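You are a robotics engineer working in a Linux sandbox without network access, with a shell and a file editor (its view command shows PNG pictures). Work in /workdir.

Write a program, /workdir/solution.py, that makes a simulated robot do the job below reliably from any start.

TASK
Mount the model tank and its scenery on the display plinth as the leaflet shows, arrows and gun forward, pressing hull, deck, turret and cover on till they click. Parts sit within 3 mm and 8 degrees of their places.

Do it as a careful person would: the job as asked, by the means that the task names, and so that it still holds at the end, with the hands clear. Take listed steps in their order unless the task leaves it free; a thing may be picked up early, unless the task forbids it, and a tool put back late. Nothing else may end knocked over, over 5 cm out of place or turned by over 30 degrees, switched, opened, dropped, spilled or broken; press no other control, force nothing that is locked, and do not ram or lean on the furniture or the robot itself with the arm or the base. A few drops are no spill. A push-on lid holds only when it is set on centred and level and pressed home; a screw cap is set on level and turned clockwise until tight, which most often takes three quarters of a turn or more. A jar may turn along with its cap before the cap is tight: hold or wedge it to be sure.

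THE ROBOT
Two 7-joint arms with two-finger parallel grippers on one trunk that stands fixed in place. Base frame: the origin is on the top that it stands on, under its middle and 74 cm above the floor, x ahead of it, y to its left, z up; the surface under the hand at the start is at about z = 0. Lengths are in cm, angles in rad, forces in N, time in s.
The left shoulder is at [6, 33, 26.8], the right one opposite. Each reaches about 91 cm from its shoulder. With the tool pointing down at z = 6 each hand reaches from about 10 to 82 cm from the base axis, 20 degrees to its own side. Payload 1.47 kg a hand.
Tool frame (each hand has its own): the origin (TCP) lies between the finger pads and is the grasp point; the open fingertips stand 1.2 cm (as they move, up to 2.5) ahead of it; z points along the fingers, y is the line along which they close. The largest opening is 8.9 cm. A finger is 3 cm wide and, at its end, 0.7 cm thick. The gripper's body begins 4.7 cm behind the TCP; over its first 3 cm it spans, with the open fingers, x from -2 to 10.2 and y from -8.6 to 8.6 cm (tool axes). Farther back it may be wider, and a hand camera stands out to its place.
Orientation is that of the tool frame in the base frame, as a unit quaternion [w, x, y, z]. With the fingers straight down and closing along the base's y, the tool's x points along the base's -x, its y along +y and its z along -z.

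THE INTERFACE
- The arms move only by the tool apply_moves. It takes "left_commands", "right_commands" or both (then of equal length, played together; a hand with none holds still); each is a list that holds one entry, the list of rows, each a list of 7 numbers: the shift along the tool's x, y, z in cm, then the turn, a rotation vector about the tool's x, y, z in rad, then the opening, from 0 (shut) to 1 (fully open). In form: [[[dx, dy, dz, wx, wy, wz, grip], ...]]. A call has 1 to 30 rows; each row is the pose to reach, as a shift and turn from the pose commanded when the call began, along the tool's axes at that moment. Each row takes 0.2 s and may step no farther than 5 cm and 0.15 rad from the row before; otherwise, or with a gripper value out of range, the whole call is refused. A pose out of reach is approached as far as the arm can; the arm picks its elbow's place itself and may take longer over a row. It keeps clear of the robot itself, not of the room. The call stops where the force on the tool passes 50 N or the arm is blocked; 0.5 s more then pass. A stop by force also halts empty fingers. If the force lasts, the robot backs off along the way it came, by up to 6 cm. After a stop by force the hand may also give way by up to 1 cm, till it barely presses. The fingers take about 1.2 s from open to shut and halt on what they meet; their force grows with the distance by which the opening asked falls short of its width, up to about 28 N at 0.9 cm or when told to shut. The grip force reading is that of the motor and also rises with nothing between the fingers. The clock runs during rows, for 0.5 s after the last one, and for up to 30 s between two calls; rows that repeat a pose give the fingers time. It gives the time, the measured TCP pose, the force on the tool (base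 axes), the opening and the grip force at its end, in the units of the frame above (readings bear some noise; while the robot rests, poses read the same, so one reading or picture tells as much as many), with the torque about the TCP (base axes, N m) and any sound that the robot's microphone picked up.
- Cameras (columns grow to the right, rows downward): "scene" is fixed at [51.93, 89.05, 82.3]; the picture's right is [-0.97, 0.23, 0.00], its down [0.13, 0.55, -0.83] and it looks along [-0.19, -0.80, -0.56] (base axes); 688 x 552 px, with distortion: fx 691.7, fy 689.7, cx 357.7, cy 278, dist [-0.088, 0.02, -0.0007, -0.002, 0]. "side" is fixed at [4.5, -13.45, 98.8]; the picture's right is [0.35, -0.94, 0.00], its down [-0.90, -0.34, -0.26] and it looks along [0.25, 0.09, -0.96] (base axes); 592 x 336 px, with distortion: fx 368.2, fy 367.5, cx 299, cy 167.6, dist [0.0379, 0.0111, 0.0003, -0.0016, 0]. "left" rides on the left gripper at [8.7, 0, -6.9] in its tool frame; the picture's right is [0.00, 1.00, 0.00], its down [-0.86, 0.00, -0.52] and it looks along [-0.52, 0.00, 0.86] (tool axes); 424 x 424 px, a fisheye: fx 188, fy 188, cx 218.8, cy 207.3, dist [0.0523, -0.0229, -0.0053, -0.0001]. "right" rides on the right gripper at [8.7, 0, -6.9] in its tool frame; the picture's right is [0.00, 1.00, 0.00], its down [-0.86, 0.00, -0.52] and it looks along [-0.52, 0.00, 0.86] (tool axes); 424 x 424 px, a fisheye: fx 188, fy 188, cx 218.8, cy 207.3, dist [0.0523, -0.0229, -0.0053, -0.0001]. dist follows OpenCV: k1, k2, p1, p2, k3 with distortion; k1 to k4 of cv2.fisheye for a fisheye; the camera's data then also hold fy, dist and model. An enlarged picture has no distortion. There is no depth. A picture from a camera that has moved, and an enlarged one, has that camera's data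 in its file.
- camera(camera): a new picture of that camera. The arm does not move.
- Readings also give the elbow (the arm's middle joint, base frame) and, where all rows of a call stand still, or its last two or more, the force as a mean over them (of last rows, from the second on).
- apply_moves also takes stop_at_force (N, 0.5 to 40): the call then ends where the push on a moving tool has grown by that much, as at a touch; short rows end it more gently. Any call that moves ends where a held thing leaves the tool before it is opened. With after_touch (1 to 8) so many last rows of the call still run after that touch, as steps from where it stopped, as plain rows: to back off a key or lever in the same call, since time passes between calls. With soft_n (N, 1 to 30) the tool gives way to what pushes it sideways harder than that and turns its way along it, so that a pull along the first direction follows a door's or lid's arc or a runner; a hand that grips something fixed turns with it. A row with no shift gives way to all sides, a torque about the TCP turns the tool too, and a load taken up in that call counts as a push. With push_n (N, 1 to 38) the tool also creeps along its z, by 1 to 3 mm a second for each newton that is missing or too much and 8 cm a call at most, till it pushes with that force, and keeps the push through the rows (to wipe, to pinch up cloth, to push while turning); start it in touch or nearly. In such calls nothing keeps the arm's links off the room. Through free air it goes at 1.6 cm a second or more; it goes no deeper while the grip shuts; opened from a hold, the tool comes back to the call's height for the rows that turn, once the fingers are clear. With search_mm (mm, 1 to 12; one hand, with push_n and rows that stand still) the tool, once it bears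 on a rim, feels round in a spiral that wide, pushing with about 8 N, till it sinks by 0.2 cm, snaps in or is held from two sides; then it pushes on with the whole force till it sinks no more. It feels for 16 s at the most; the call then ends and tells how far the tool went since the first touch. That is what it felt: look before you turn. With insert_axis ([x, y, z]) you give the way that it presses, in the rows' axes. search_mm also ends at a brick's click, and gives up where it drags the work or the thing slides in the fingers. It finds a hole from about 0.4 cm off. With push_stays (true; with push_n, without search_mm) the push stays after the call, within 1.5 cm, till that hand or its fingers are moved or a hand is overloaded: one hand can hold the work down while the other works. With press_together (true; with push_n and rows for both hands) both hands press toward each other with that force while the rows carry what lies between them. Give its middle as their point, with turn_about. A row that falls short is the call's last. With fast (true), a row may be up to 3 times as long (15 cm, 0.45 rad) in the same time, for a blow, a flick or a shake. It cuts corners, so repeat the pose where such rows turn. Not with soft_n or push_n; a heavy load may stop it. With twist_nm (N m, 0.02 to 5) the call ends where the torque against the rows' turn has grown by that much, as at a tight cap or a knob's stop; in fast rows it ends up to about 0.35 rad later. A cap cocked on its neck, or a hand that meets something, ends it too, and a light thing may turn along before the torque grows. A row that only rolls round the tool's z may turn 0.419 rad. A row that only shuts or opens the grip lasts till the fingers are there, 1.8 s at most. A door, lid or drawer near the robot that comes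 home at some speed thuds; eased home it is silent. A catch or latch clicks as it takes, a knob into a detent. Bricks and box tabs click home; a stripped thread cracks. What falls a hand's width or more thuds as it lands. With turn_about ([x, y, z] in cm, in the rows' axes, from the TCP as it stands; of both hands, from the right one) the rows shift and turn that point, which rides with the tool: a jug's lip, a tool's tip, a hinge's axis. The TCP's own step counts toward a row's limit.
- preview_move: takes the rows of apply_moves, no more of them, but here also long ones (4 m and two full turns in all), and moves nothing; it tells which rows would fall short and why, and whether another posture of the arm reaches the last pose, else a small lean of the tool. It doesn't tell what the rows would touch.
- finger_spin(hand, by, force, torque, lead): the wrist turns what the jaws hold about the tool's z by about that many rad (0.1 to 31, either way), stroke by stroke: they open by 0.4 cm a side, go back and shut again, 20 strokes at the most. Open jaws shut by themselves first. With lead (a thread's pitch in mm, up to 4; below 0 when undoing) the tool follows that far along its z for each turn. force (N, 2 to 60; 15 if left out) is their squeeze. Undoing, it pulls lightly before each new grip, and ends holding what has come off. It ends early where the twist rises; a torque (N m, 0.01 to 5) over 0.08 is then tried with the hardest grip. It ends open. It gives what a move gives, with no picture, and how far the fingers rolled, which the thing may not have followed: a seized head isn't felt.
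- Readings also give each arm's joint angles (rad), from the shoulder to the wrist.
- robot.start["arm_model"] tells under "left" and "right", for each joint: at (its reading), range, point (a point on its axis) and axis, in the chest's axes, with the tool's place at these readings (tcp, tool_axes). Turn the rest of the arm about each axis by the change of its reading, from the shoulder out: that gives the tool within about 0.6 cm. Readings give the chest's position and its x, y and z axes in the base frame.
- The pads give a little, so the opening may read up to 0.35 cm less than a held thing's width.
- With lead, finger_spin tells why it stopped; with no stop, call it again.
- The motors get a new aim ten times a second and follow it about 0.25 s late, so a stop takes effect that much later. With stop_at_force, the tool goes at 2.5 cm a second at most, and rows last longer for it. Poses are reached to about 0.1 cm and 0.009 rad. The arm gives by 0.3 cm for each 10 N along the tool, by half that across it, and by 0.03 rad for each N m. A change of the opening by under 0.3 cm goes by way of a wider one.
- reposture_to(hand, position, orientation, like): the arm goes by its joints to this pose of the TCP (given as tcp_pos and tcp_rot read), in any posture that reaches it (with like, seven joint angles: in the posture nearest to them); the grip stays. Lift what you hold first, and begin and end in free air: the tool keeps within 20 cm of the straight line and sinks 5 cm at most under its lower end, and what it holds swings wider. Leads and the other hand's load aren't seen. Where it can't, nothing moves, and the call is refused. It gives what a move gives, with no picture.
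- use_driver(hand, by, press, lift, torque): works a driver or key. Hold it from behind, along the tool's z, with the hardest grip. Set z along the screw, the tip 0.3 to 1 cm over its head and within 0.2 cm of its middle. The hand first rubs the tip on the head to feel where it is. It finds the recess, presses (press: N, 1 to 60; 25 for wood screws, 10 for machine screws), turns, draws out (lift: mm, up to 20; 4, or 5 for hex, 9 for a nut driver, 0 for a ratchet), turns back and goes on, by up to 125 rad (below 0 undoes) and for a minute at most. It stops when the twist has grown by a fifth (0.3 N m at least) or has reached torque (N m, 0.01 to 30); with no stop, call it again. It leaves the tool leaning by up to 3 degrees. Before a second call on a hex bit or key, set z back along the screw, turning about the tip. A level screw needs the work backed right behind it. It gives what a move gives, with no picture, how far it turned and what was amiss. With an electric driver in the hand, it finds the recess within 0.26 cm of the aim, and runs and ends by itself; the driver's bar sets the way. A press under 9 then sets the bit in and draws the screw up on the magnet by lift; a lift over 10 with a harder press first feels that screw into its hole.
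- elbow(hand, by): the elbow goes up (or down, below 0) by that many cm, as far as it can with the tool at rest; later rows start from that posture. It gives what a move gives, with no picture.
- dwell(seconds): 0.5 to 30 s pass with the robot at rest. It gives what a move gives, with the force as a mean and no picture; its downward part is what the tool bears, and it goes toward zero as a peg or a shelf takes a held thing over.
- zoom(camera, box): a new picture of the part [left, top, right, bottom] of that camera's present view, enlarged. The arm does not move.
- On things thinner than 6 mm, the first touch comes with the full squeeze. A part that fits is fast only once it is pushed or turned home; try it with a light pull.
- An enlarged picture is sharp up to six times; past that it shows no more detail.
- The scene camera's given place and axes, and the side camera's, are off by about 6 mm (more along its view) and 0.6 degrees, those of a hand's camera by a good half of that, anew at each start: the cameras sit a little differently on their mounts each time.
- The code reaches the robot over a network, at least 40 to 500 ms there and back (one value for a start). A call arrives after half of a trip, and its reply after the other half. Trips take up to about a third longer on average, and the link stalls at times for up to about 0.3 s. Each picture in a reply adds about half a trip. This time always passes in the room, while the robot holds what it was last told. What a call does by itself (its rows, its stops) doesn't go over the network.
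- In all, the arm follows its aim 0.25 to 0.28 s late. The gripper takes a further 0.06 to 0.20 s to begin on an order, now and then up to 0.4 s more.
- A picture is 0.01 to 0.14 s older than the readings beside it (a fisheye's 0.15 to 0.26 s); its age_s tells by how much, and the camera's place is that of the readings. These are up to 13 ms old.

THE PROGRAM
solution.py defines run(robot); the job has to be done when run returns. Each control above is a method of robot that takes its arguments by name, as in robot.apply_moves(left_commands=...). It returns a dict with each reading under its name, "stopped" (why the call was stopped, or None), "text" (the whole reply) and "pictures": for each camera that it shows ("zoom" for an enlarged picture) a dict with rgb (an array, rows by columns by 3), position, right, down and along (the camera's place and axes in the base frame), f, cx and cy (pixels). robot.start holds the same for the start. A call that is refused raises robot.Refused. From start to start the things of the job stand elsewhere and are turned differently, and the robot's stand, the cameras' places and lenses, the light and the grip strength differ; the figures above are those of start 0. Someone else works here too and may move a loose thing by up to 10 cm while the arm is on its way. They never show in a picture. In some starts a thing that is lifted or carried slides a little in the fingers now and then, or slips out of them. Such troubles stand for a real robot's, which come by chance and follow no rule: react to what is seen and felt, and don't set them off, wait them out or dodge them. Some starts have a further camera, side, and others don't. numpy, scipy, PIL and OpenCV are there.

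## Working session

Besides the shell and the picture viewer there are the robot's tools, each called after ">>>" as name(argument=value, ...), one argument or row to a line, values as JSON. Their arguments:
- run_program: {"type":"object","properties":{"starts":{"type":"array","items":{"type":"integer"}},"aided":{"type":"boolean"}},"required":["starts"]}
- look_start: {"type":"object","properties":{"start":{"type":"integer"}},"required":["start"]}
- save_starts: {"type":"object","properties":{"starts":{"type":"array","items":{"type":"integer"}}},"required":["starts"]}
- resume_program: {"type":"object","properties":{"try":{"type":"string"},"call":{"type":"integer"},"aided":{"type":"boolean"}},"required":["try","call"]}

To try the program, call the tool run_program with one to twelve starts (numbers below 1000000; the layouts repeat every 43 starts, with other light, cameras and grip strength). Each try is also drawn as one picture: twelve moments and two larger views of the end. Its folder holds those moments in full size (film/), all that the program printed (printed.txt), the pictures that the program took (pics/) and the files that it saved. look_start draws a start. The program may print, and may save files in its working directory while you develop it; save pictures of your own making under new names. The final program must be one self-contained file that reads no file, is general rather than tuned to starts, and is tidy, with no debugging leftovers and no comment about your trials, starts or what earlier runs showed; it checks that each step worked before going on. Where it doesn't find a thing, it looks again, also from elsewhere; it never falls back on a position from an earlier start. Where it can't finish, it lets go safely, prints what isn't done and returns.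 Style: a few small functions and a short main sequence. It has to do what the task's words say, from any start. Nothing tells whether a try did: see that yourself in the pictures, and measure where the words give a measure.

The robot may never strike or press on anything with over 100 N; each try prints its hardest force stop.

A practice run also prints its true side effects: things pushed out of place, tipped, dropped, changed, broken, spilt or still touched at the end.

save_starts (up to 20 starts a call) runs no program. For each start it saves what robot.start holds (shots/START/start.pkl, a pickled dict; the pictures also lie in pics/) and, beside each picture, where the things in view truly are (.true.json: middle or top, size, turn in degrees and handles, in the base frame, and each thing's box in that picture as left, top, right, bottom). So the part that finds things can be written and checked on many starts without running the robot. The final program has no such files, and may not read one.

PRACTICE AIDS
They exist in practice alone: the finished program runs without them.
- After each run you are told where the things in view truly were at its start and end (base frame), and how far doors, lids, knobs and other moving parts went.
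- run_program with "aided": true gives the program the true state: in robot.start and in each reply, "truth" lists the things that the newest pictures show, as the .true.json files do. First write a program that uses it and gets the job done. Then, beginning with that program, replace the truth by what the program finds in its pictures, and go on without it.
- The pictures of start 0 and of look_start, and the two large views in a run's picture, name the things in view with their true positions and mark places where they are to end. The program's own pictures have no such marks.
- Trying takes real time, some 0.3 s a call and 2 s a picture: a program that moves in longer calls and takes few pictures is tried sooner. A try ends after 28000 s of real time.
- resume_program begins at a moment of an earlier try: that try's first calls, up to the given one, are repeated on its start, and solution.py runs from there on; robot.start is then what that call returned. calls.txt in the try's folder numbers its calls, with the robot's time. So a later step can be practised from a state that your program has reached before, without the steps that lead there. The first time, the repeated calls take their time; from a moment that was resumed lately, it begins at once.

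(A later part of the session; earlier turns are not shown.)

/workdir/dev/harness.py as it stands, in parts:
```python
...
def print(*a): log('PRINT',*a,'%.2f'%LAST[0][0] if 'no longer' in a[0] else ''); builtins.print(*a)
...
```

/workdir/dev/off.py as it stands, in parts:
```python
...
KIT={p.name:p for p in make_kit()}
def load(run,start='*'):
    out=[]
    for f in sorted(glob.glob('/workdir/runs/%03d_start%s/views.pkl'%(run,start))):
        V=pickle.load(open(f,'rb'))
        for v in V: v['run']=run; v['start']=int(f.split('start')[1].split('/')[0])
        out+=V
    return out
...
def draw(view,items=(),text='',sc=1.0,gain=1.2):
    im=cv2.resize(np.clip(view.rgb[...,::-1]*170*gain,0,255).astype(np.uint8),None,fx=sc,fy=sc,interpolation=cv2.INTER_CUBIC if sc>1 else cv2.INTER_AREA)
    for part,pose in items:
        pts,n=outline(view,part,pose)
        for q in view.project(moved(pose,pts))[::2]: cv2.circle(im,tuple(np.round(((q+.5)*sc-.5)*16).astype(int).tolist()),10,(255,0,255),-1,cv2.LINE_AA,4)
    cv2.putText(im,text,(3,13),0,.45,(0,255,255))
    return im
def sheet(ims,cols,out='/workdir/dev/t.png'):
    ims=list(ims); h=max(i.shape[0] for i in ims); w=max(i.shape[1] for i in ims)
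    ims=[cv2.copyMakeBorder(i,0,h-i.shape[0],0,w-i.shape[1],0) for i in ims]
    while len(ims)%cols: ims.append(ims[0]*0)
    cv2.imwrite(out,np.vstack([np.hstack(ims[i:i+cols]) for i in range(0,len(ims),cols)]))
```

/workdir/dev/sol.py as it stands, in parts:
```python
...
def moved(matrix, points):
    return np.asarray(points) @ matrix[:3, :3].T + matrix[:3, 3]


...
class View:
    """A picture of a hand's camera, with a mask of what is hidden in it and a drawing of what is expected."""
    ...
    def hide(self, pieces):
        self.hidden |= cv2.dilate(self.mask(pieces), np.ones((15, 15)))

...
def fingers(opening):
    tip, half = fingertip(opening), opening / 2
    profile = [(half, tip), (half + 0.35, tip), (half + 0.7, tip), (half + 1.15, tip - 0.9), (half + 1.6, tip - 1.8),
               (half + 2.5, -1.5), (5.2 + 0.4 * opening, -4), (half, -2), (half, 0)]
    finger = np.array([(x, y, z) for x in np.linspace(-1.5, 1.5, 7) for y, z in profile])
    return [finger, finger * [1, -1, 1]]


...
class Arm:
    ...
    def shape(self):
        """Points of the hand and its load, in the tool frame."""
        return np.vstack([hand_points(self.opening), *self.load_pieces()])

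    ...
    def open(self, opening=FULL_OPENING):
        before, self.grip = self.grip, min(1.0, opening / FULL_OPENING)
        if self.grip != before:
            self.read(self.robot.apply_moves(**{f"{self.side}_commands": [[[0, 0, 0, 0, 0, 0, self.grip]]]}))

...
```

```bash
cd /workdir/dev; cat src/6_plan.py; cat harness.py mode.py flip.py drop.py layouts.py; cat off.py ed.py
```

```text
# ---------------------------------------------------------------- ways to carry a part

TILTS = np.radians([0, 12, -12, 22, -22, 32, -30, 42])


@dataclass(eq=False)
class Carry:
    """One way to take a part somewhere."""
    grip: np.ndarray    # the hand's frame in the part's
    width: float        # zero where the shut fingers drag the part
    goal: np.ndarray    # the part's frame at the end
    cost: float

    def opening(self, play=1.6):
        return self.width and self.width + play


def upright(pose):
    return pose[2, 2] > 0.7


def on_side(pose):
    return abs(pose[2, 2]) <= 0.7


def on_end(part, pose):
    return part.clear and abs(pose[2, 0]) > 0.7


def hover(part, pose, shape):
    """The hand's pose raised clear of the part and of all others."""
    return above(pose, shape, max(CARRY, part.top() + 1.6))


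def level_under(part, pose):
    """The level frame under the part; if that lies on its side, x points toward its top."""
    heading = pose[:2, 2] if on_side(pose) else pose[:2, 0]
    return frame(*moved(pose, (0, 0, 1))[:2], moved(pose, part.points)[:, 2].min(), atan2(*heading[::-1]))


def grasp(height, width, yaw, tilt):
    """The hand's frame over the origin, with the lowest finger corner at that height."""
    return hand_frame((0, 0, height + 1.5 * abs(sin(tilt)) + fingertip(width) * cos(tilt), yaw, tilt))


def seatings(part, plinth):
    """The ways to carry a standing part to its seat."""
    return [Carry(grasp(part.grip, part.width, yaw, tilt), part.width, plinth @ frame(*part.seat, seat_yaw - yaw), 6 * abs(tilt))
            for (yaw, seat_yaw), tilt in product(part.ways, TILTS)]


def rightings(part, pose):
    """The ways to stand a lying part up: the hand comes in low, grips it and swings over.

    A part that is upside down is set on its end, leaning so that it tips onto its foot.
    """
    middle, turn = moved(pose, (0, 0, part.grip if part.clicks else 1.2)), np.arccos(max(pose[2, 2], -0.38))
    for side, lean in product([0] if on_side(pose) else [0, pi], np.radians([64, 56])):
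        level = level_under(part, pose) @ frame(yaw=side)
        goal = level @ frame(pitch=-turn) @ inv(level) @ pose
        goal[:3, 3] += level[:3, 3] - level_under(part, goal)[:3, 3]
        hand = hand_frame((*middle, atan2(-level[1, 0], -level[0, 0]), lean))
        width = np.ptp(moved(inv(hand) @ pose, part.points)[:, 1])
        slide = 1.5 - (middle[2] - level[2, 3] - 0.12) / sin(lean)
        if goal[2, 3] < 6:      # not on the tip of the gun
            yield Carry(inv(pose) @ hand @ frame(slide, 0, -fingertip(width)), width, goal, 4.5 - 4 * lean)


def swings(part, pose):
    """The ways to give the cover a quarter turn: from its side or its top onto an end, and from there onto its foot."""
    middle = part.points.mean(0)
    for face, yaw, turn in product(range(1 if on_end(part, pose) else 4), (0, pi), range(8)):
        grip = frame(*middle, roll=face * pi / 2) @ frame(*-middle) @ grasp(part.grip, part.width, yaw, pi / 4)
        if (pose @ grip)[2, 2] < -0.5:
            goal = hand_frame((0, 0, 0, turn * pi / 4, -hand_pose(pose @ grip)[4])) @ inv(grip)
            goal[:3, 3] += *moved(pose - goal, middle)[:2], -moved(goal, part.points)[:, 2].min()
            yield Carry(grip, part.width, goal, 0)


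def shifts(part, goals):
    """The ways to carry the part, as it lies, to one of these (cost, frame) pairs."""
    lie = inv(level_under(part, part.pose)) @ part.pose
    height = 3.6 if part.clear else max(0.12, moved(lie, box(0, part.width, part.grip, 2 * part.grip))[:, 2].min())
    for yaw, tilt in product(np.arange(0, 2 * pi, pi if on_side(lie) and not part.clicks else pi / 2), TILTS):
        usual = not on_side(lie) and abs(sin(yaw)) < 0.5
        across = moved(frame(yaw=-yaw) @ lie, part.points)[:, 1]
        if np.ptp(across) < 7:
            width = part.width if usual else np.ptp(across)
            grip = inv(lie) @ grasp(height, width, yaw, tilt) @ frame(y=-(across.min() + across.max()) / 2)
            yield from (Carry(grip, width, goal, cost + 6 * abs(tilt) + 0.5 * (not usual)) for cost, goal in goals)


def drags(part, goals):
    """The ways to drag the part by its top to one of these (cost, frame) pairs."""
    length = np.ptp(part.solids[0][:, 0])
    for along, yaw, tilt in product((0, -0.33, 0.33), np.arange(8) * pi / 4, np.radians([12, -22, 42])):
        spot = moved(part.pose, (along * length, 0, part.points[:, 2].mean()))[:2]
        grip = inv(part.pose) @ hand_frame((*spot, part.top(), yaw, tilt)) @ frame(1.5 * np.sign(tilt), 0, -fingertip(0))
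        for cost, goal in goals:
            leading = along * part.pose[:3, 0] @ (goal - part.pose)[:3, 3]
            yield Carry(grip, 0, goal, cost + 2 * abs(tilt) + 7 * abs(along) - leading)


def gap(points, solid):
    """How far the points keep from the box round a solid; below zero if they enter it."""
    return np.maximum(solid.min(0) - points, points - solid.max(0)).max(1).min()




# ================================================================ DEV HARNESS
import pickle, time, traceback, builtins
TN={'plinth':'display plinth','wall':'miniature brick wall','name plate':'name plate','drums':'miniature oil drums','tree':'miniature fir tree','hull':'tracked lower hull','deck':'model deck','turret':'model turret','cover':'clear display cover'}
TRUTH={}; PICS=[]; LOG=[]; CALLS=[0]; JOB=[]; TAG=['']; AIDED=[0]
np.set_printoptions(precision=3,suppress=True,linewidth=200)
def log(*a): LOG.append('[%d] '%CALLS[0]+' '.join(str(x) for x in a))
def print(*a): log('PRINT',*a,'%.2f'%LAST[0][0] if 'no longer' in a[0] else ''); builtins.print(*a)
def true_pose(name):
    t=TRUTH.get(TN[name])
    if t is None: return None
    return frame(*t['centre'][:2],max(0,t['foot_top_z'][0]) if t['foot_top_z'][0]>.3 else 0,np.radians(t['yaw']))@frame({'hull':.08,'turret':2.9}.get(name,0))
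def brief(T): return None if T is None else np.r_[T[:3,3],np.degrees(Rotation.from_matrix(T[:3,:3]).as_euler('ZYX'))].round(2)
def tr(name):
    t=TRUTH.get(TN[name]); return None if t is None else (t['centre'],t['yaw'],t['tilt'],t['foot_top_z'])
class Spy:
    def __init__(s,robot):
        s.last=dict(robot.start); s.robot=robot; s.start=robot.start; s.Refused=robot.Refused; s.note(robot.start)
    def note(s,o):
        for t in o.get('truth') or []:
            old=TRUTH.get(t['name']); held=[TN[a.load.name] for j in JOB for a in j.arms if a.load]
            if old and t['name'] in TN.values() and t['name'] not in held and (norm(np.subtract(old['centre'],t['centre']))>.19): (t['name']==TN['plinth'] or not any(TN[p.name]==t['name'] for j in JOB for p in j.seats)) and log('MOVED',t['name'],old['centre'],old['yaw'],'->',t['centre'],t['yaw'],t['tilt'])
            TRUTH[t['name']]=t
    def __getattr__(s,name):
        def call(**kw):
            o=getattr(s.robot,name)(**kw)
            if name=='preview_move':
                if 'every row' not in o['text']: log('preview',list(kw)[0][:5],o['text'][28:110].replace('\n',' '))
                return o
            CALLS[0]+=1; s.note(o); s.last.update(o)
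            for sd in ('left','right'):
                if sd+'_commands' in kw and o[sd+'_elbow'][2]<34: log('WARN elbow',sd,o[sd+'_elbow'],o[sd+'_tcp_pos'],o[sd+'_joint angles'])
            if 'leant' in o['text']: log('WARN',[l for l in o['text'].split('\n') if 'leant' in l])
            side=next((k.split('_')[0] for k in kw if k.endswith('_commands')),None)
            if side and (o['stopped'] and 'force on the tool changed' not in o['stopped'] or o.get('heard') and o['heard']!='snap' or any('out of reach' in k for k in o) or VERBOSE):
                log('  ',side,np.array(o[side+'_tcp_pos']),'F',o[side+'_force'],'w',o[side+'_width'],str(o['stopped'])[:70],'HEARD '+str(o['heard']) if o.get('heard') else '',['SHORT' for k in o if 'out of reach' in k] or '')
            return o
        return call
VERBOSE=False
def wrap_method(cls,name,after=None,before=None):
    f=getattr(cls,name)
    def g(self,*a,**k):
        if before: before(self,*a,**k)
        r=f(self,*a,**k)
        if after: after(self,r,*a,**k)
        return r
    setattr(cls,name,g)
def keep(arm,view,*a,**k):
    p=dict(view.picture); p['rgb']=cv2.imencode('.png',p['rgb'])[1]
    st=[f.name for f in traceback.extract_stack() if f.name not in('g','keep','run','<module>')][-4:]
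    PICS.append(dict(pic=p,side=arm.side,call=CALLS[0],opening=arm.opening,truth=dict(TRUTH),err=arm.mount_error,load=arm.load and arm.load.name,hold=arm.hold,stack=st,tag=TAG[0],poses={q.name:q.pose for q in JOB[0].kit}))
wrap_method(Arm,'look',keep)
wrap_method(Job,'__init__',lambda j,r,*a:JOB.append(j))
wrap_method(Job,'calibrate',lambda j,r:log('calibrated',j.arm.side,j.arm.mount_error,err(j.plinth)))
wrap_method(Job,'work_on',lambda j,r,p:p in j.seats and (AIDED[0] and j.arm.look(moved(j.others(None)[p],p.points)),log('DONE',p.name,rel(p))) or not r and log('GAVE UP',p.name,tr(p.name)),lambda j,p,*a:TAG[0]!=p.name and (TAG.__setitem__(0,p.name),log('=====',p.name,'t',getattr(j.right.robot,'last',{}).get('time_s') if CALLS[0] else 0)))
wrap_method(Job,'drag',lambda j,r,p,c:log('DRAGGED',brief(c.goal)[:3],tr(p.name)))
wrap_method(Job,'in_seat',lambda j,r,p:(not r or LAST[0][0]<.6) and log('WARN in_seat',p.name,'%.2f'%LAST[0][0],rel(p)))
wrap_method(Arm,'untangle',lambda a,r:log('WARN untangled',a.side))
def err(p,pose=None):
    t=true_pose(p.name); pose=p.pose if pose is None else pose
    if t is None: return brief(pose).tolist()
    if tr(p.name)[2]>5 or not upright(pose): return brief(level_under(p,pose))[:4].tolist(),'up' if upright(pose) else 'lying',tr(p.name)
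    return 'err',brief(inv(t)@pose)[:4].tolist()
wrap_method(Job,'inspect',lambda j,r,p,pl:log('inspect',p.name,pl.round(0),'%.2f'%r[0],'LOW' if r[0]<p.par else '',err(p,r[1])))
LAST=[0]
_matches=matches
def matches(*a):
    for x in _matches(*a): LAST[0]=x; yield x
wrap_method(Job,'measure',lambda j,r,p:log('measure',p.name,'%.2f'%LAST[0][0],'fit moved %.2f'%norm((p.pose-LAST[0][1])[:2,3]),err(p)))
wrap_method(Job,'choose',lambda j,r,p,c,l:log('choose',l,r and (j.arm.side,hand_pose(p.pose@r.grip).round(2).tolist(),hand_pose(r.goal@r.grip).round(2).tolist(),round(j.ranked(p,p.pose,[r])[0][0],1))))
wrap_method(Job,'pick',lambda j,r,p,c:log('picked w',j.arm.opening,j.arm.robot.last[j.arm.side+'_finger_force'],round(j.arm.grip*8.9,2)))
wrap_method(Job,'put_down',lambda j,r,g:log('put_down',brief(g),tr(TAG[0])))
wrap_method(Arm,'touch',lambda a,r,g,f=0:log('   touch %.2f'%r,a.robot.last[a.side+'_force'],a.clicks,rel(next(p for p in JOB[0].kit if p.name==TAG[0]))))
wrap_method(Arm,'wiggle',lambda a,r,g,rr,f:log('   wiggle %d %.2f'%(len(rr),a.at[2,3]-g[2]),a.clicks))
wrap_method(Job,'press',lambda j,r,p,h:log('PRESSED',p.name,j.arm.clicks,rel(p)))
def rel(p):
    if true_pose('plinth') is None or true_pose(p.name) is None: return ''
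    return 'off',(brief(inv(true_pose('plinth')@frame(*p.seat))@true_pose(p.name))[:4]).tolist(),'tilt',tr(p.name)[2]
HELD={}
def after_play(arm,r,poses,**k):
    if arm.load and TN[arm.load.name] in TRUTH:
        t=TRUTH[TN[arm.load.name]]; p=np.r_[moved(inv(arm.at),t['centre']),t['tilt']]
        old=HELD.get(id(arm.load))
        if old is None or old[1]!=GRASPS[0] or abs(p-old[0])[:3].max()>.17 or abs(p-old[0])[3]>1:
            if old is not None and old[1]==GRASPS[0]: log('SLID',arm.load.name,(p-old[0]).round(2),'hand tilt %.2f'%arm.pose[4],'z %.1f'%arm.pose[2],'tilt',t['tilt'])
            HELD[id(arm.load)]=(p,GRASPS[0])
    if r and 'stop_at_force' in k and 'touch' not in [f.name for f in traceback.extract_stack()]: log('WARN guard',(arm.at[:3,3]-poses[-1][:3]).round(2),k['stop_at_force'],'F',arm.robot.last[arm.side+'_force'])
GRASPS=[0]
def after_open(arm,r,w=9):
    if 'click'==traceback.extract_stack()[-3].name and w<arm.opening-.05: log('light grip',arm.robot.last[arm.side+'_finger_force'])
    if w==0:
        GRASPS[0]+=1
        for q in JOB[0].kit:
            t=TRUTH.get(TN[q.name])
            if t: HELD[id(q)]=(np.r_[moved(inv(arm.at),t['centre']),t['tilt']],GRASPS[0])
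wrap_method(Arm,'play',after_play); wrap_method(Arm,'open',after_open)
_run=run
def run(robot):
    t=time.time(); c=time.process_time(); AIDED[0]='truth' in robot.start
    try: _run(Spy(robot))
    except Exception: log('CRASH',traceback.format_exc()); builtins.print('CRASH')
    finally:
        log('END real %.0f cpu %.0f pics %d'%(time.time()-t,time.process_time()-c,len(PICS)))
        open('log.txt','w').write('\n'.join(LOG)+'\n'); pickle.dump(PICS,open('views.pkl','wb'))

LAY=[None]
def setup(j,r,*a):
    LAY[0]=layout()
    if LAY[0] in DROPS: j.parts[:]=j.parts[4:]
wrap_method(Job,'__init__',setup)
FLIPS=(0,1,2,3,5,8,9,10); DROPS=(34,38); KS=[4,5,6,7]
VICTIMS=lambda r:['cover']

# deliberate flips of the cover (practice only)
_init=Job.__init__; FLIP=set()
def init(job,robot):
    _init(job,robot)
    if layout() in FLIPS: job.parts[:]=job.parts[7:]; FLIP.update(job.parts)
Job.__init__=init
_advance=Job.advance; _measure=Job.measure
Job.measure=lambda job,part: None if part in FLIP else _measure(job,part)
def advance(job,part):
    if part in FLIP and not on_end(part,part.pose):
        R=part.rests()[1+LAY[0]%2]; part.pose=part.pose@frame(*-moved(R,(0,0,2.9))[:2])@R; log('FLIP',part.name)
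    _advance(job,part)
    if LAY[0] not in FLIPS: return
    job.arm.look()
    if part.lost and tr(part.name)[2]>45 or part.tries>4: FLIP.discard(part)
    log('now',tr(part.name))
Job.advance=advance

# deliberate drops (practice only)
import random
RNG=random.Random(); DROPPED=set()
_insert=Job.insert
def insert(job,part,seat):
    arm=job.arm
    if LAY[0] not in DROPS: return _insert(job,part,seat)
    if not DROPPED: RNG.seed(str(job.robot.start['right_tcp_pos'])+str(job.robot.start['left_force'])); DROPPED.update({p.name for p in job.kit}-set(VICTIMS(RNG)))
    if part.name not in DROPPED:
        DROPPED.add(part.name)
        R=arm.route(arm.pose,above(arm.unwound(hand_pose(job.plinth.pose@seat@inv(arm.hold))),arm.shape()),arm.shape())
        k=RNG.choice(KS); poses=[arm.pose]
        for g in R[:k]:
            ch=g-poses[-1]; c=int(max(norm(ch[:3])/4,norm(ch[3:])/.13))+1; poses.extend(np.linspace(poses[-1],g,c+1)[1:])
        if len(poses)>8: arm.move(*poses[1:-7]); poses=poses[-8:]
        rows=arm.rows(poses[1:]+poses[-1:]*2)
        for r in list(rows.values())[0][0][-5:]: r[6]=min(1,(arm.opening+1.5)/8.9)
        arm.read(arm.robot.apply_moves(**rows)); arm.track(poses[-1]); arm.open(0); log('DROP',part.name,k); arm.move(arm.pose)
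    return _insert(job,part,seat)
Job.insert=insert

LAYOUTS={0: {'plinth': [29.6, -13.4], 'wall': [33.8, 7.0], 'name plate': [43.3, -4.6], 'drums': [19.9, -2.7], 'tree': [48.4, -7.3], 'hull': [8.2, -18.5], 'deck': [22.1, -27.9], 'turret': [43.6, -27.7], 'cover': [18.4, 11.4]}, 1: {'plinth': [15.2, -11.3], 'wall': [42.4, -27.4], 'name plate': [46.4, -36.4], 'drums': [30.8, -1.8], 'tree': [29.2, -8.9], 'hull': [24.6, -32.4], 'deck': [37.1, -25.6], 'turret': [42.8, -13.0], 'cover': [29.2, 21.3]}, 2: {'plinth': [19.4, -0.6], 'wall': [10.5, -21.1], 'name plate': [42.6, -13.5], 'drums': [37.1, -14.3], 'tree': [50.0, -14.1], 'hull': [22.8, -22.6], 'deck': [37.5, -22.7], 'turret': [28.6, -11.7], 'cover': [30.8, 21.2]}, 3: {'plinth': [18.0, -11.3], 'wall': [40.2, -36.6], 'name plate': [35.9, 14.4], 'drums': [36.3, -30.4], 'tree': [34.3, -3.7], 'hull': [20.2, -29.2], 'deck': [32.9, -13.5], 'turret': [44.3, -18.9], 'cover': [19.4, 18.0]}, 4: {'plinth': [28.6, -8.7], 'wall': [25.2, 6.1], 'name plate': [38.8, -9.0], 'drums': [37.9, 1.6], 'tree': [20.9, -13.0], 'hull': [19.3, -23.6], 'deck': [32.6, -26.7], 'turret': [46.2, -12.5], 'cover': [43.1, 19.9]}, 5: {'plinth': [30.7, -9.5], 'wall': [39.8, 3.3], 'name plate': [27.6, -28.7], 'drums': [48.3, 9.1], 'tree': [46.4, -20.8], 'hull': [20.5, -25.5], 'deck': [36.5, -27.7], 'turret': [47.0, -32.3], 'cover': [27.1, 22.0]}, 6: {'plinth': [21.7, -1.9], 'wall': [31.1, 6.9], 'name plate': [34.7, -5.8], 'drums': [45.1, -36.5], 'tree': [37.1, 10.4], 'hull': [37.7, -15.6], 'deck': [37.2, -31.9], 'turret': [6.6, -13.6], 'cover': [31.0, 19.8]}, 7: {'plinth': [28.7, 26.8], 'wall': [48.9, -7.8], 'name plate': [26.8, -7.1], 'drums': [37.8, -6.6], 'tree': [17.0, -5.4], 'hull': [15.6, -18.9], 'deck': [31.5, -20.6], 'turret': [47.6, -25.1], 'cover': [37.1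, 8.4]}, 8: {'plinth': [27.2, -6.6], 'wall': [45.6, 15.1], 'name plate': [43.7, 5.4], 'drums': [50.4, 4.9], 'tree': [34.2, 16.3], 'hull': [34.4, -22.9], 'deck': [38.7, -9.1], 'turret': [39.6, -34.0], 'cover': [30.0, 9.1]}, 9: {'plinth': [17.6, -6.8], 'wall': [35.1, 1.1], 'name plate': [23.3, -16.9], 'drums': [29.7, -13.8], 'tree': [27.2, 3.1], 'hull': [28.5, -27.2], 'deck': [45.6, -7.4], 'turret': [44.7, -26.4], 'cover': [28.9, 12.4]}, 10: {'plinth': [29.1, 2.0], 'wall': [31.3, -10.8], 'name plate': [29.5, -19.5], 'drums': [42.6, -9.3], 'tree': [27.2, -25.7], 'hull': [56.2, -33.1], 'deck': [39.9, -19.1], 'turret': [43.9, -34.0], 'cover': [39.8, 18.6]}, 11: {'plinth': [21.3, -3.7], 'wall': [35.3, -36.5], 'name plate': [27.7, 8.4], 'drums': [36.5, -10.7], 'tree': [36.4, 6.2], 'hull': [26.9, -26.3], 'deck': [45.7, -14.7], 'turret': [47.4, -32.0], 'cover': [36.6, 17.5]}, 12: {'plinth': [32.5, -25.9], 'wall': [48.7, -28.1], 'name plate': [39.3, -43.4], 'drums': [24.0, 2.6], 'tree': [21.1, -18.3], 'hull': [16.6, -46.6], 'deck': [43.2, -35.0], 'turret': [29.6, -42.3], 'cover': [35.1, -8.5]}, 13: {'plinth': [18.8, 2.3], 'wall': [42.8, -32.5], 'name plate': [43.2, -3.8], 'drums': [27.7, 17.6], 'tree': [25.7, -7.1], 'hull': [6.1, -23.7], 'deck': [27.3, -24.2], 'turret': [30.1, -13.6], 'cover': [38.2, 12.8]}, 14: {'plinth': [21.5, -11.1], 'wall': [36.4, -25.2], 'name plate': [49.5, -35.2], 'drums': [47.9, -30.6], 'tree': [50.3, -12.2], 'hull': [24.1, -24.4], 'deck': [52.9, -44.1], 'turret': [35.1, -35.2], 'cover': [27.3, 10.2]}, 15: {'plinth': [27.2, -30.2], 'wall': [54.3, -64.5], 'name plate': [24.5, -42.6], 'drums': [39.9, -44.5], 'tree': [45.7, -41.6], 'hull': [11.5, -46.6], 'deck': [38.7, -59.6], 'turret': [9.5, -63.5], 'cover': [34.0, -11.6]}, 16: {'plinth': [17.9, -11.0], 'wall':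 [34.8, -10.9], 'name plate': [42.1, -10.7], 'drums': [33.7, -21.8], 'tree': [31.7, -16.4], 'hull': [22.3, -23.5], 'deck': [34.8, -29.5], 'turret': [45.6, -30.2], 'cover': [26.6, 10.5]}, 17: {'plinth': [30.7, -21.1], 'wall': [38.4, -37.8], 'name plate': [38.5, -44.6], 'drums': [48.8, -24.3], 'tree': [31.2, -29.0], 'hull': [28.6, -50.3], 'deck': [48.2, -51.9], 'turret': [15.1, -46.9], 'cover': [31.2, -1.2]}, 18: {'plinth': [29.2, -6.4], 'wall': [42.7, -17.8], 'name plate': [41.7, -27.7], 'drums': [41.2, -40.5], 'tree': [45.8, -1.7], 'hull': [20.5, -30.1], 'deck': [22.9, -20.7], 'turret': [35.1, -36.0], 'cover': [28.0, 9.9]}, 19: {'plinth': [27.6, -37.1], 'wall': [49.4, -64.9], 'name plate': [42.8, -21.0], 'drums': [44.2, -63.3], 'tree': [48.8, -39.9], 'hull': [24.1, -49.2], 'deck': [17.1, -62.8], 'turret': [34.2, -71.2], 'cover': [19.1, -17.5]}, 20: {'plinth': [24.4, -7.6], 'wall': [42.6, -20.4], 'name plate': [37.7, -21.2], 'drums': [49.2, -20.9], 'tree': [27.3, -30.2], 'hull': [16.0, -21.0], 'deck': [39.2, -8.1], 'turret': [52.9, -33.8], 'cover': [39.8, 8.9]}, 21: {'plinth': [21.9, -31.7], 'wall': [43.1, -44.9], 'name plate': [24.3, -52.6], 'drums': [49.2, -47.8], 'tree': [42.7, -13.2], 'hull': [12.9, -50.8], 'deck': [36.4, -33.1], 'turret': [32.4, -48.3], 'cover': [33.4, -9.0]}, 22: {'plinth': [27.4, -3.2], 'wall': [44.0, -7.1], 'name plate': [19.6, -7.1], 'drums': [42.3, -22.5], 'tree': [48.2, 17.4], 'hull': [18.3, -26.1], 'deck': [30.1, -31.2], 'turret': [47.2, -32.2], 'cover': [29.8, 23.0]}, 23: {'plinth': [20.8, -3.7], 'wall': [45.7, -15.1], 'name plate': [32.3, -11.4], 'drums': [13.0, -9.6], 'tree': [42.2, -3.6], 'hull': [25.7, -30.2], 'deck': [34.4, -19.9], 'turret': [38.8, -29.9], 'cover': [25.8, 18.1]}, 24: {'plinth': [24.5, -22.4], 'wall': [34.5, -18.7], 'name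 plate': [37.2, -6.9], 'drums': [14.1, 20.9], 'tree': [32.3, -12.1], 'hull': [0.2, -17.2], 'deck': [12.3, -21.7], 'turret': [43.1, -33.2], 'cover': [27.8, 13.7]}, 25: {'plinth': [15.1, -17.3], 'wall': [24.5, -26.6], 'name plate': [48.0, -11.0], 'drums': [39.9, -14.9], 'tree': [32.2, -7.3], 'hull': [20.8, -39.7], 'deck': [43.9, -24.0], 'turret': [39.4, -36.2], 'cover': [35.5, 2.8]}, 26: {'plinth': [30.4, -12.3], 'wall': [23.4, -20.9], 'name plate': [10.7, -22.0], 'drums': [31.8, 2.8], 'tree': [38.4, -18.2], 'hull': [31.2, -30.1], 'deck': [16.6, -10.8], 'turret': [46.1, -15.7], 'cover': [29.7, 22.0]}, 27: {'plinth': [34.9, -33.0], 'wall': [43.0, -50.9], 'name plate': [9.9, -61.3], 'drums': [37.6, -45.6], 'tree': [44.2, -15.4], 'hull': [48.5, -59.3], 'deck': [18.1, -48.0], 'turret': [33.8, -63.6], 'cover': [31.0, -14.8]}, 28: {'plinth': [26.3, -7.4], 'wall': [39.0, 4.6], 'name plate': [12.1, -12.7], 'drums': [27.3, 4.5], 'tree': [45.9, -5.0], 'hull': [20.6, -31.7], 'deck': [27.6, -32.3], 'turret': [45.0, -25.9], 'cover': [36.4, 18.7]}, 29: {'plinth': [30.6, -10.9], 'wall': [22.5, -1.7], 'name plate': [46.1, 11.1], 'drums': [46.5, -22.1], 'tree': [17.2, -22.2], 'hull': [25.4, -30.7], 'deck': [35.2, -32.9], 'turret': [41.2, -17.3], 'cover': [27.3, 12.6]}, 30: {'plinth': [12.8, -16.0], 'wall': [33.4, -25.5], 'name plate': [41.8, -33.4], 'drums': [46.5, -25.3], 'tree': [19.6, -17.0], 'hull': [27.4, -37.7], 'deck': [16.1, -35.3], 'turret': [26.7, -45.1], 'cover': [32.3, 13.9]}, 31: {'plinth': [32.0, -0.3], 'wall': [30.0, -21.2], 'name plate': [38.4, -10.1], 'drums': [49.0, -10.7], 'tree': [46.0, 8.4], 'hull': [21.3, -31.5], 'deck': [22.2, -10.5], 'turret': [38.2, -21.8], 'cover': [28.5, 18.3]}, 32: {'plinth': [37.7, -16.8], 'wall': [24.9, 3.5], 'name plate': [47.4, -0.2], 'drums':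 [28.3, -7.8], 'tree': [19.9, -7.5], 'hull': [33.9, -34.1], 'deck': [11.7, -19.6], 'turret': [56.4, -37.4], 'cover': [35.4, 17.6]}, 33: {'plinth': [21.9, -2.0], 'wall': [39.2, 4.1], 'name plate': [15.0, -25.4], 'drums': [22.3, 18.6], 'tree': [32.8, -18.8], 'hull': [18.7, -15.5], 'deck': [35.0, -13.0], 'turret': [44.2, -33.6], 'cover': [30.7, 12.2]}, 34: {'plinth': [28.6, -2.8], 'wall': [43.4, -27.2], 'name plate': [31.5, -15.7], 'drums': [42.0, -10.2], 'tree': [46.9, 17.8], 'hull': [21.1, -30.8], 'deck': [29.9, -26.7], 'turret': [17.5, -17.1], 'cover': [39.2, 10.0]}, 35: {'plinth': [20.7, -25.8], 'wall': [41.8, -28.7], 'name plate': [46.1, -48.1], 'drums': [33.3, -30.2], 'tree': [49.2, -17.8], 'hull': [17.3, -45.8], 'deck': [31.2, -49.9], 'turret': [13.5, -55.3], 'cover': [33.6, -6.9]}, 36: {'plinth': [17.4, -2.4], 'wall': [30.4, -11.3], 'name plate': [40.4, -5.5], 'drums': [33.7, -16.1], 'tree': [34.4, -2.1], 'hull': [20.9, -31.5], 'deck': [28.1, -20.5], 'turret': [45.0, -14.6], 'cover': [39.8, 19.3]}, 37: {'plinth': [26.1, -1.0], 'wall': [19.6, 8.2], 'name plate': [29.6, -11.7], 'drums': [23.9, -9.3], 'tree': [39.8, -15.4], 'hull': [16.3, -17.8], 'deck': [45.0, -17.4], 'turret': [33.2, -36.5], 'cover': [32.1, 16.3]}, 38: {'plinth': [25.5, -1.1], 'wall': [18.0, -3.5], 'name plate': [37.6, -9.0], 'drums': [41.2, -16.3], 'tree': [32.6, -12.0], 'hull': [31.6, -25.0], 'deck': [22.9, -29.0], 'turret': [36.9, -36.4], 'cover': [44.6, 0.8]}, 39: {'plinth': [16.7, -10.7], 'wall': [28.7, -20.9], 'name plate': [36.5, 11.2], 'drums': [33.3, -3.1], 'tree': [30.0, 8.0], 'hull': [25.9, -31.9], 'deck': [40.1, -26.1], 'turret': [38.9, -9.1], 'cover': [22.6, 17.9]}, 40: {'plinth': [26.5, 23.1], 'wall': [11.0, -14.3], 'name plate': [22.7, -21.8], 'drums': [38.1, -8.7], 'tree': [29.9, -20.1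], 'hull': [45.0, -19.3], 'deck': [23.4, -8.4], 'turret': [33.8, -31.9], 'cover': [38.6, 8.5]}, 41: {'plinth': [17.2, 1.5], 'wall': [41.9, -26.5], 'name plate': [29.2, -24.0], 'drums': [9.2, -19.3], 'tree': [25.9, -31.4], 'hull': [35.8, -5.4], 'deck': [16.4, -15.1], 'turret': [31.3, -37.8], 'cover': [22.9, 17.5]}, 42: {'plinth': [28.2, -47.6], 'wall': [20.1, -36.7], 'name plate': [49.7, -57.2], 'drums': [36.4, -51.9], 'tree': [36.1, -47.3], 'hull': [8.3, -63.7], 'deck': [19.5, -53.8], 'turret': [42.6, -66.2], 'cover': [41.9, -24.4]}}
def layout(): return min(LAYOUTS,key=lambda s:np.median([norm(np.subtract(c,TRUTH[TN[k]]["centre"][:2])) for k,c in LAYOUTS[s].items() if TN[k] in TRUTH]))
import sys,pickle,glob; sys.path.insert(0,'/workdir/dev')
from sol import *
np.set_printoptions(precision=3,suppress=True,linewidth=200)
TN={'plinth':'display plinth','wall':'miniature brick wall','name plate':'name plate','drums':'miniature oil drums','tree':'miniature fir tree','hull':'tracked lower hull','deck':'model deck','turret':'model turret','cover':'clear display cover'}
KIT={p.name:p for p in make_kit()}
def load(run,start='*'):
    out=[]
    for f in sorted(glob.glob('/workdir/runs/%03d_start%s/views.pkl'%(run,start))):
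        V=pickle.load(open(f,'rb'))
        for v in V: v['run']=run; v['start']=int(f.split('start')[1].split('/')[0])
        out+=V
    return out
WH={}
def white(v):
    k=v['run'],v['start'],v['side']
    if k not in WH: WH[k]=np.median(cv2.imread('/workdir/runs/%03d_start%d/pics/000_%s.png'%k)[-55:-25,180:260,::-1],axis=(0,1))
    return WH[k]
def mkview(v,err=None,load=True):
    p=dict(v['pic'],rgb=cv2.imdecode(v['pic']['rgb'],-1))
    hid=[moved(v['hold'],q) for q in KIT[v['load']].pieces] if load and v['load'] and v['load']!='cover' else []
    w=View(p,white(v),v['err'] if err is None else err); w.hide([moved(w.hand,q) for q in (*fingers(v['opening']),*hid)]); return w
def true_pose(v,name):
    t=v['truth'].get(TN[name])
    if t is None: return None
    return frame(*t['centre'][:2],t['foot_top_z'][0] if t['foot_top_z'][0]>.3 else 0,np.radians(t['yaw']))@frame({'hull':.08,'turret':2.9}.get(name,0))
def brief(T): return np.r_[T[:3,3],np.degrees(Rotation.from_matrix(T[:3,:3]).as_euler('ZYX'))].round(3)
def draw(view,items=(),text='',sc=1.0,gain=1.2):
    im=cv2.resize(np.clip(view.rgb[...,::-1]*170*gain,0,255).astype(np.uint8),None,fx=sc,fy=sc,interpolation=cv2.INTER_CUBIC if sc>1 else cv2.INTER_AREA)
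    for part,pose in items:
        pts,n=outline(view,part,pose)
        for q in view.project(moved(pose,pts))[::2]: cv2.circle(im,tuple(np.round(((q+.5)*sc-.5)*16).astype(int).tolist()),10,(255,0,255),-1,cv2.LINE_AA,4)
    cv2.putText(im,text,(3,13),0,.45,(0,255,255))
    return im
def sheet(ims,cols,out='/workdir/dev/t.png'):
    ims=list(ims); h=max(i.shape[0] for i in ims); w=max(i.shape[1] for i in ims)
    ims=[cv2.copyMakeBorder(i,0,h-i.shape[0],0,w-i.shape[1],0) for i in ims]
    while len(ims)%cols: ims.append(ims[0]*0)
    cv2.imwrite(out,np.vstack([np.hstack(ims[i:i+cols]) for i in range(0,len(ims),cols)]))
def sub(path,old,new,count=1):
    path='/workdir/dev/'+path; s=open(path).read(); assert old in s,('missing',path,old[:60]); open(path,'w').write(s.replace(old,new) if count==0 else s.replace(old,new,count))
def between(path,a,b,new):
    path='/workdir/dev/'+path; s=open(path).read(); i=s.index(a); j=s.index(b,i+1) if b else len(s); open(path,'w').write(s[:i]+new+s[j:])
```

```bash
cd /workdir/runs/054_start1011; ls pics | grep png | tr '\n' ' '; echo; cat printed.txt; sed -n 345,400p calls.txt | cut -c1-170; cat pics/380_*.json
```

```text
000_left.png 000_right.png 000_scene.png 000_side.png 006_right.png 009_right.png 012_right.png 015_right.png 018_right.png 021_zoom.png 023_zoom.png 026_zoom.png 028_zoom.png 031_zoom.png 033_zoom.png 036_zoom.png 038_zoom.png 041_zoom.png 043_zoom.png 046_zoom.png 048_zoom.png 051_zoom.png 053_zoom.png 056_zoom.png 058_zoom.png 061_zoom.png 063_zoom.png 067_zoom.png 070_zoom.png 074_zoom.png 077_zoom.png 081_zoom.png 084_zoom.png 091_zoom.png 094_zoom.png 103_zoom.png 119_zoom.png 123_zoom.png 131_zoom.png 147_zoom.png 151_zoom.png 158_zoom.png 174_zoom.png 178_zoom.png 187_zoom.png 201_zoom.png 202_zoom.png 203_zoom.png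 204_zoom.png 205_zoom.png 207_zoom.png 208_zoom.png 213_zoom.png 216_zoom.png 224_zoom.png 237_zoom.png 240_zoom.png 249_zoom.png 263_zoom.png 267_zoom.png 274_zoom.png 287_zoom.png 290_zoom.png 301_right.png 303_zoom.png 305_zoom.png 307_zoom.png 308_zoom.png 309_zoom.png 310_zoom.png 311_zoom.png 314_zoom.png 315_zoom.png 320_zoom.png 323_zoom.png 326_zoom.png 330_zoom.png 333_zoom.png 336_zoom.png 341_zoom.png 344_zoom.png 380_right.png 382_zoom.png 384_zoom.png 386_zoom.png 389_zoom.png 391_right.png 393_zoom.png 395_zoom.png 397_right.png 399_right.png 401_zoom.png 403_zoom.png 406_zoom.png 408_zoom.png 410_right.png 412_zoom.png 414_zoom.png 416_zoom.png 418_zoom.png 421_zoom.png 423_zoom.png 425_zoom.png 426_zoom.png 427_zoom.png 428_zoom.png 429_zoom.png 431_zoom.png 432_zoom.png 442_right.png 444_zoom.png 446_zoom.png 448_zoom.png 450_zoom.png 452_zoom.png 454_zoom.png 456_right.png 458_right.png 461_zoom.png 463_zoom.png 465_zoom.png 467_zoom.png 469_right.png 471_zoom.png 473_zoom.png 475_zoom.png 477_zoom.png 479_right.png 482_zoom.png 484_zoom.png 486_zoom.png 487_zoom.png 488_zoom.png 489_zoom.png 490_zoom.png 492_zoom.png 493_zoom.png 501_right.png 504_zoom.png 506_zoom.png 508_zoom.png 509_zoom.png 510_zoom.png 511_zoom.png 512_zoom.png 514_zoom.png 515_zoom.png 524_right.png 526_zoom.png 528_zoom.png 531_zoom.png 533_zoom.png 535_right.png 537_zoom.png 539_zoom.png 541_zoom.png 543_zoom.png 545_right.png 547_right.png 550_zoom.png 552_zoom.png 554_zoom.png 556_zoom.png 558_right.png 560_zoom.png 562_zoom.png 564_zoom.png 566_zoom.png 568_zoom.png 570_zoom.png 573_zoom.png 574_zoom.png 575_zoom.png 576_zoom.png 577_zoom.png 579_zoom.png 580_zoom.png 589_right.png 591_zoom.png 593_zoom.png 595_zoom.png 597_zoom.png 599_zoom.png 601_zoom.png 604_right.png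 606_right.png 608_zoom.png 610_zoom.png 612_zoom.png 614_zoom.png 616_zoom.png 618_zoom.png 620_right.png 622_zoom.png 624_zoom.png 626_zoom.png 628_zoom.png 631_right.png 633_zoom.png 635_zoom.png 637_zoom.png 638_zoom.png 639_zoom.png 640_zoom.png 641_zoom.png 643_zoom.png 644_zoom.png 648_zoom.png 654_right.png 656_zoom.png 658_zoom.png 661_zoom.png 663_zoom.png 665_zoom.png 667_zoom.png 669_right.png 671_zoom.png 673_zoom.png 675_zoom.png 676_zoom.png 677_zoom.png 678_zoom.png 679_zoom.png 681_zoom.png 682_zoom.png 692_right.png 695_zoom.png 697_zoom.png 699_zoom.png 701_zoom.png 703_right.png 705_zoom.png 707_zoom.png 709_zoom.png 711_zoom.png 713_right.png 715_right.png 718_zoom.png 720_zoom.png 722_zoom.png 725_zoom.png 728_zoom.png 730_zoom.png 732_right.png 734_zoom.png 736_zoom.png 738_zoom.png 740_zoom.png 742_zoom.png 744_zoom.png 746_zoom.png 747_zoom.png 748_zoom.png 749_zoom.png 750_zoom.png 752_zoom.png 753_zoom.png 758_zoom.png 763_right.png 765_zoom.png 767_zoom.png 769_right.png 771_zoom.png 773_zoom.png 775_right.png 778_zoom.png 780_zoom.png 782_zoom.png 784_zoom.png 786_zoom.png 789_zoom.png 791_right.png 794_zoom.png 796_zoom.png 798_zoom.png 800_zoom.png 802_right.png 804_zoom.png 806_zoom.png 809_right.png 811_zoom.png 813_zoom.png 815_zoom.png 817_zoom.png 820_right.png 822_zoom.png 824_zoom.png 826_zoom.png 827_zoom.png 828_zoom.png 829_zoom.png 830_zoom.png 832_zoom.png 833_zoom.png 837_zoom.png 840_zoom.png 874_right.png 876_zoom.png 878_zoom.png 882_zoom.png 885_zoom.png 892_zoom.png 
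Setback: the cover slipped out of the fingers.
Setback: the fingers met something on their way down to the cover.
Setback: the left arm was stopped on its way.
Setback: the right arm was stopped on its way.
Setback: the left arm was stopped on its way.
Setback: the left arm was stopped on its way.
Setback: the cover did not show at the expected place.
Setback: the left arm was stopped on its way.
Setback: the cover did not show at the expected place.
Setback: the cover did not turn up in any view.
All parts are mounted.
345 737.9 s apply_moves
346 738.2 s zoom
347 741.2 s apply_moves
348 741.4 s zoom
349 749.1 s apply_moves
350 749.4 s camera
351 754.1 s apply_moves
352 754.4 s camera
353 759.1 s apply_moves
354 759.5 s zoom
355 763.7 s apply_moves
356 764.0 s zoom
357 770.4 s apply_moves
358 770.7 s zoom
359 774.9 s apply_moves
360 775.1 s zoom
361 781.7 s apply_moves
362 781.9 s camera
363 786.5 s apply_moves
364 786.8 s zoom
365 791.0 s apply_moves
366 791.3 s zoom
367 797.9 s apply_moves
368 798.2 s zoom
369 802.4 s apply_moves
370 802.6 s zoom
371 811.5 s apply_moves
372 811.8 s zoom
373 814.8 s apply_moves
374 815.1 s zoom
375 822.7 s apply_moves
376 823.0 s zoom
377 823.6 s zoom
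378 824.1 s zoom
379 824.5 s zoom
380 825.0 s zoom
381 827.9 s apply_moves
382 828.3 s zoom
383 828.9 s zoom
384 835.7 s apply_moves
385 837.0 s apply_moves
386 837.3 s preview_move
387 841.5 s apply_moves
388 842.7 s apply_moves
389 844.1 s apply_moves
390 848.3 s apply_moves
391 854.7 s apply_moves
392 855.0 s camera
393 859.6 s apply_moves
394 859.9 s zoom
395 862.8 s apply_moves
396 863.1 s zoom
397 869.5 s apply_moves
398 869.8 s zoom
399 872.8 s apply_moves
400 873.1 s zoom
{"position": [27.02, 29.87, 34.02], "right": [1.0, 0.0016, -0.0039], "down": [0.0034, -0.858, 0.5136], "along": [-0.0025, -0.5136, -0.858], "f": 188.0, "cx": 218.8, "cy": 207.3, "fy": 188.0, "dist": [0.0523, -0.0229, -0.0053, -0.0001], "model": "fisheye", "age_s": 0.187}
```

```bash
cd /workdir/dev; cat > oe1.py <<'E'
from off import *
import json,time
D='/workdir/runs/054_start1011/pics/'
wh=np.median(cv2.imread(D+'000_right.png')[-55:-25,180:260,::-1],axis=(0,1))
def V(n):
    f=glob.glob(D+'%03d_*.json'%n)[0]; p=json.load(open(f)); p['rgb']=cv2.imread(f[:-4]+'png')[...,::-1].copy()
    w=View(p,wh,np.zeros(6)); w.hide([moved(w.hand,q) for q in fingers(8.9)]); return w
if __name__=='__main__':
    c=KIT['cover']; c.known=True
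    ims=[]
    for n in (380,382,384,391,393,395,397,442,479,501,524,589):
        v=V(n); print(n,v.eye); ims.append(draw(v,text=str(n),sc=380/v.rgb.shape[0]))
    sheet(ims,4)
E
python3 oe1.py
```

```text
380 [27.02 29.87 34.02]
382 [27.03 29.88 33.99]
384 [27.01 10.3  33.89]
391 [27.03 13.06 33.98]
393 [26.96 18.21 33.88]
395 [26.99 29.92 33.93]
397 [26.9  -9.04 33.91]
442 [26.93 20.98 33.8 ]
479 [ 26.93 -60.07  33.78]
501 [26.74 28.   33.59]
524 [27.06 12.93 33.85]
589 [26.84 20.87 33.93]
```

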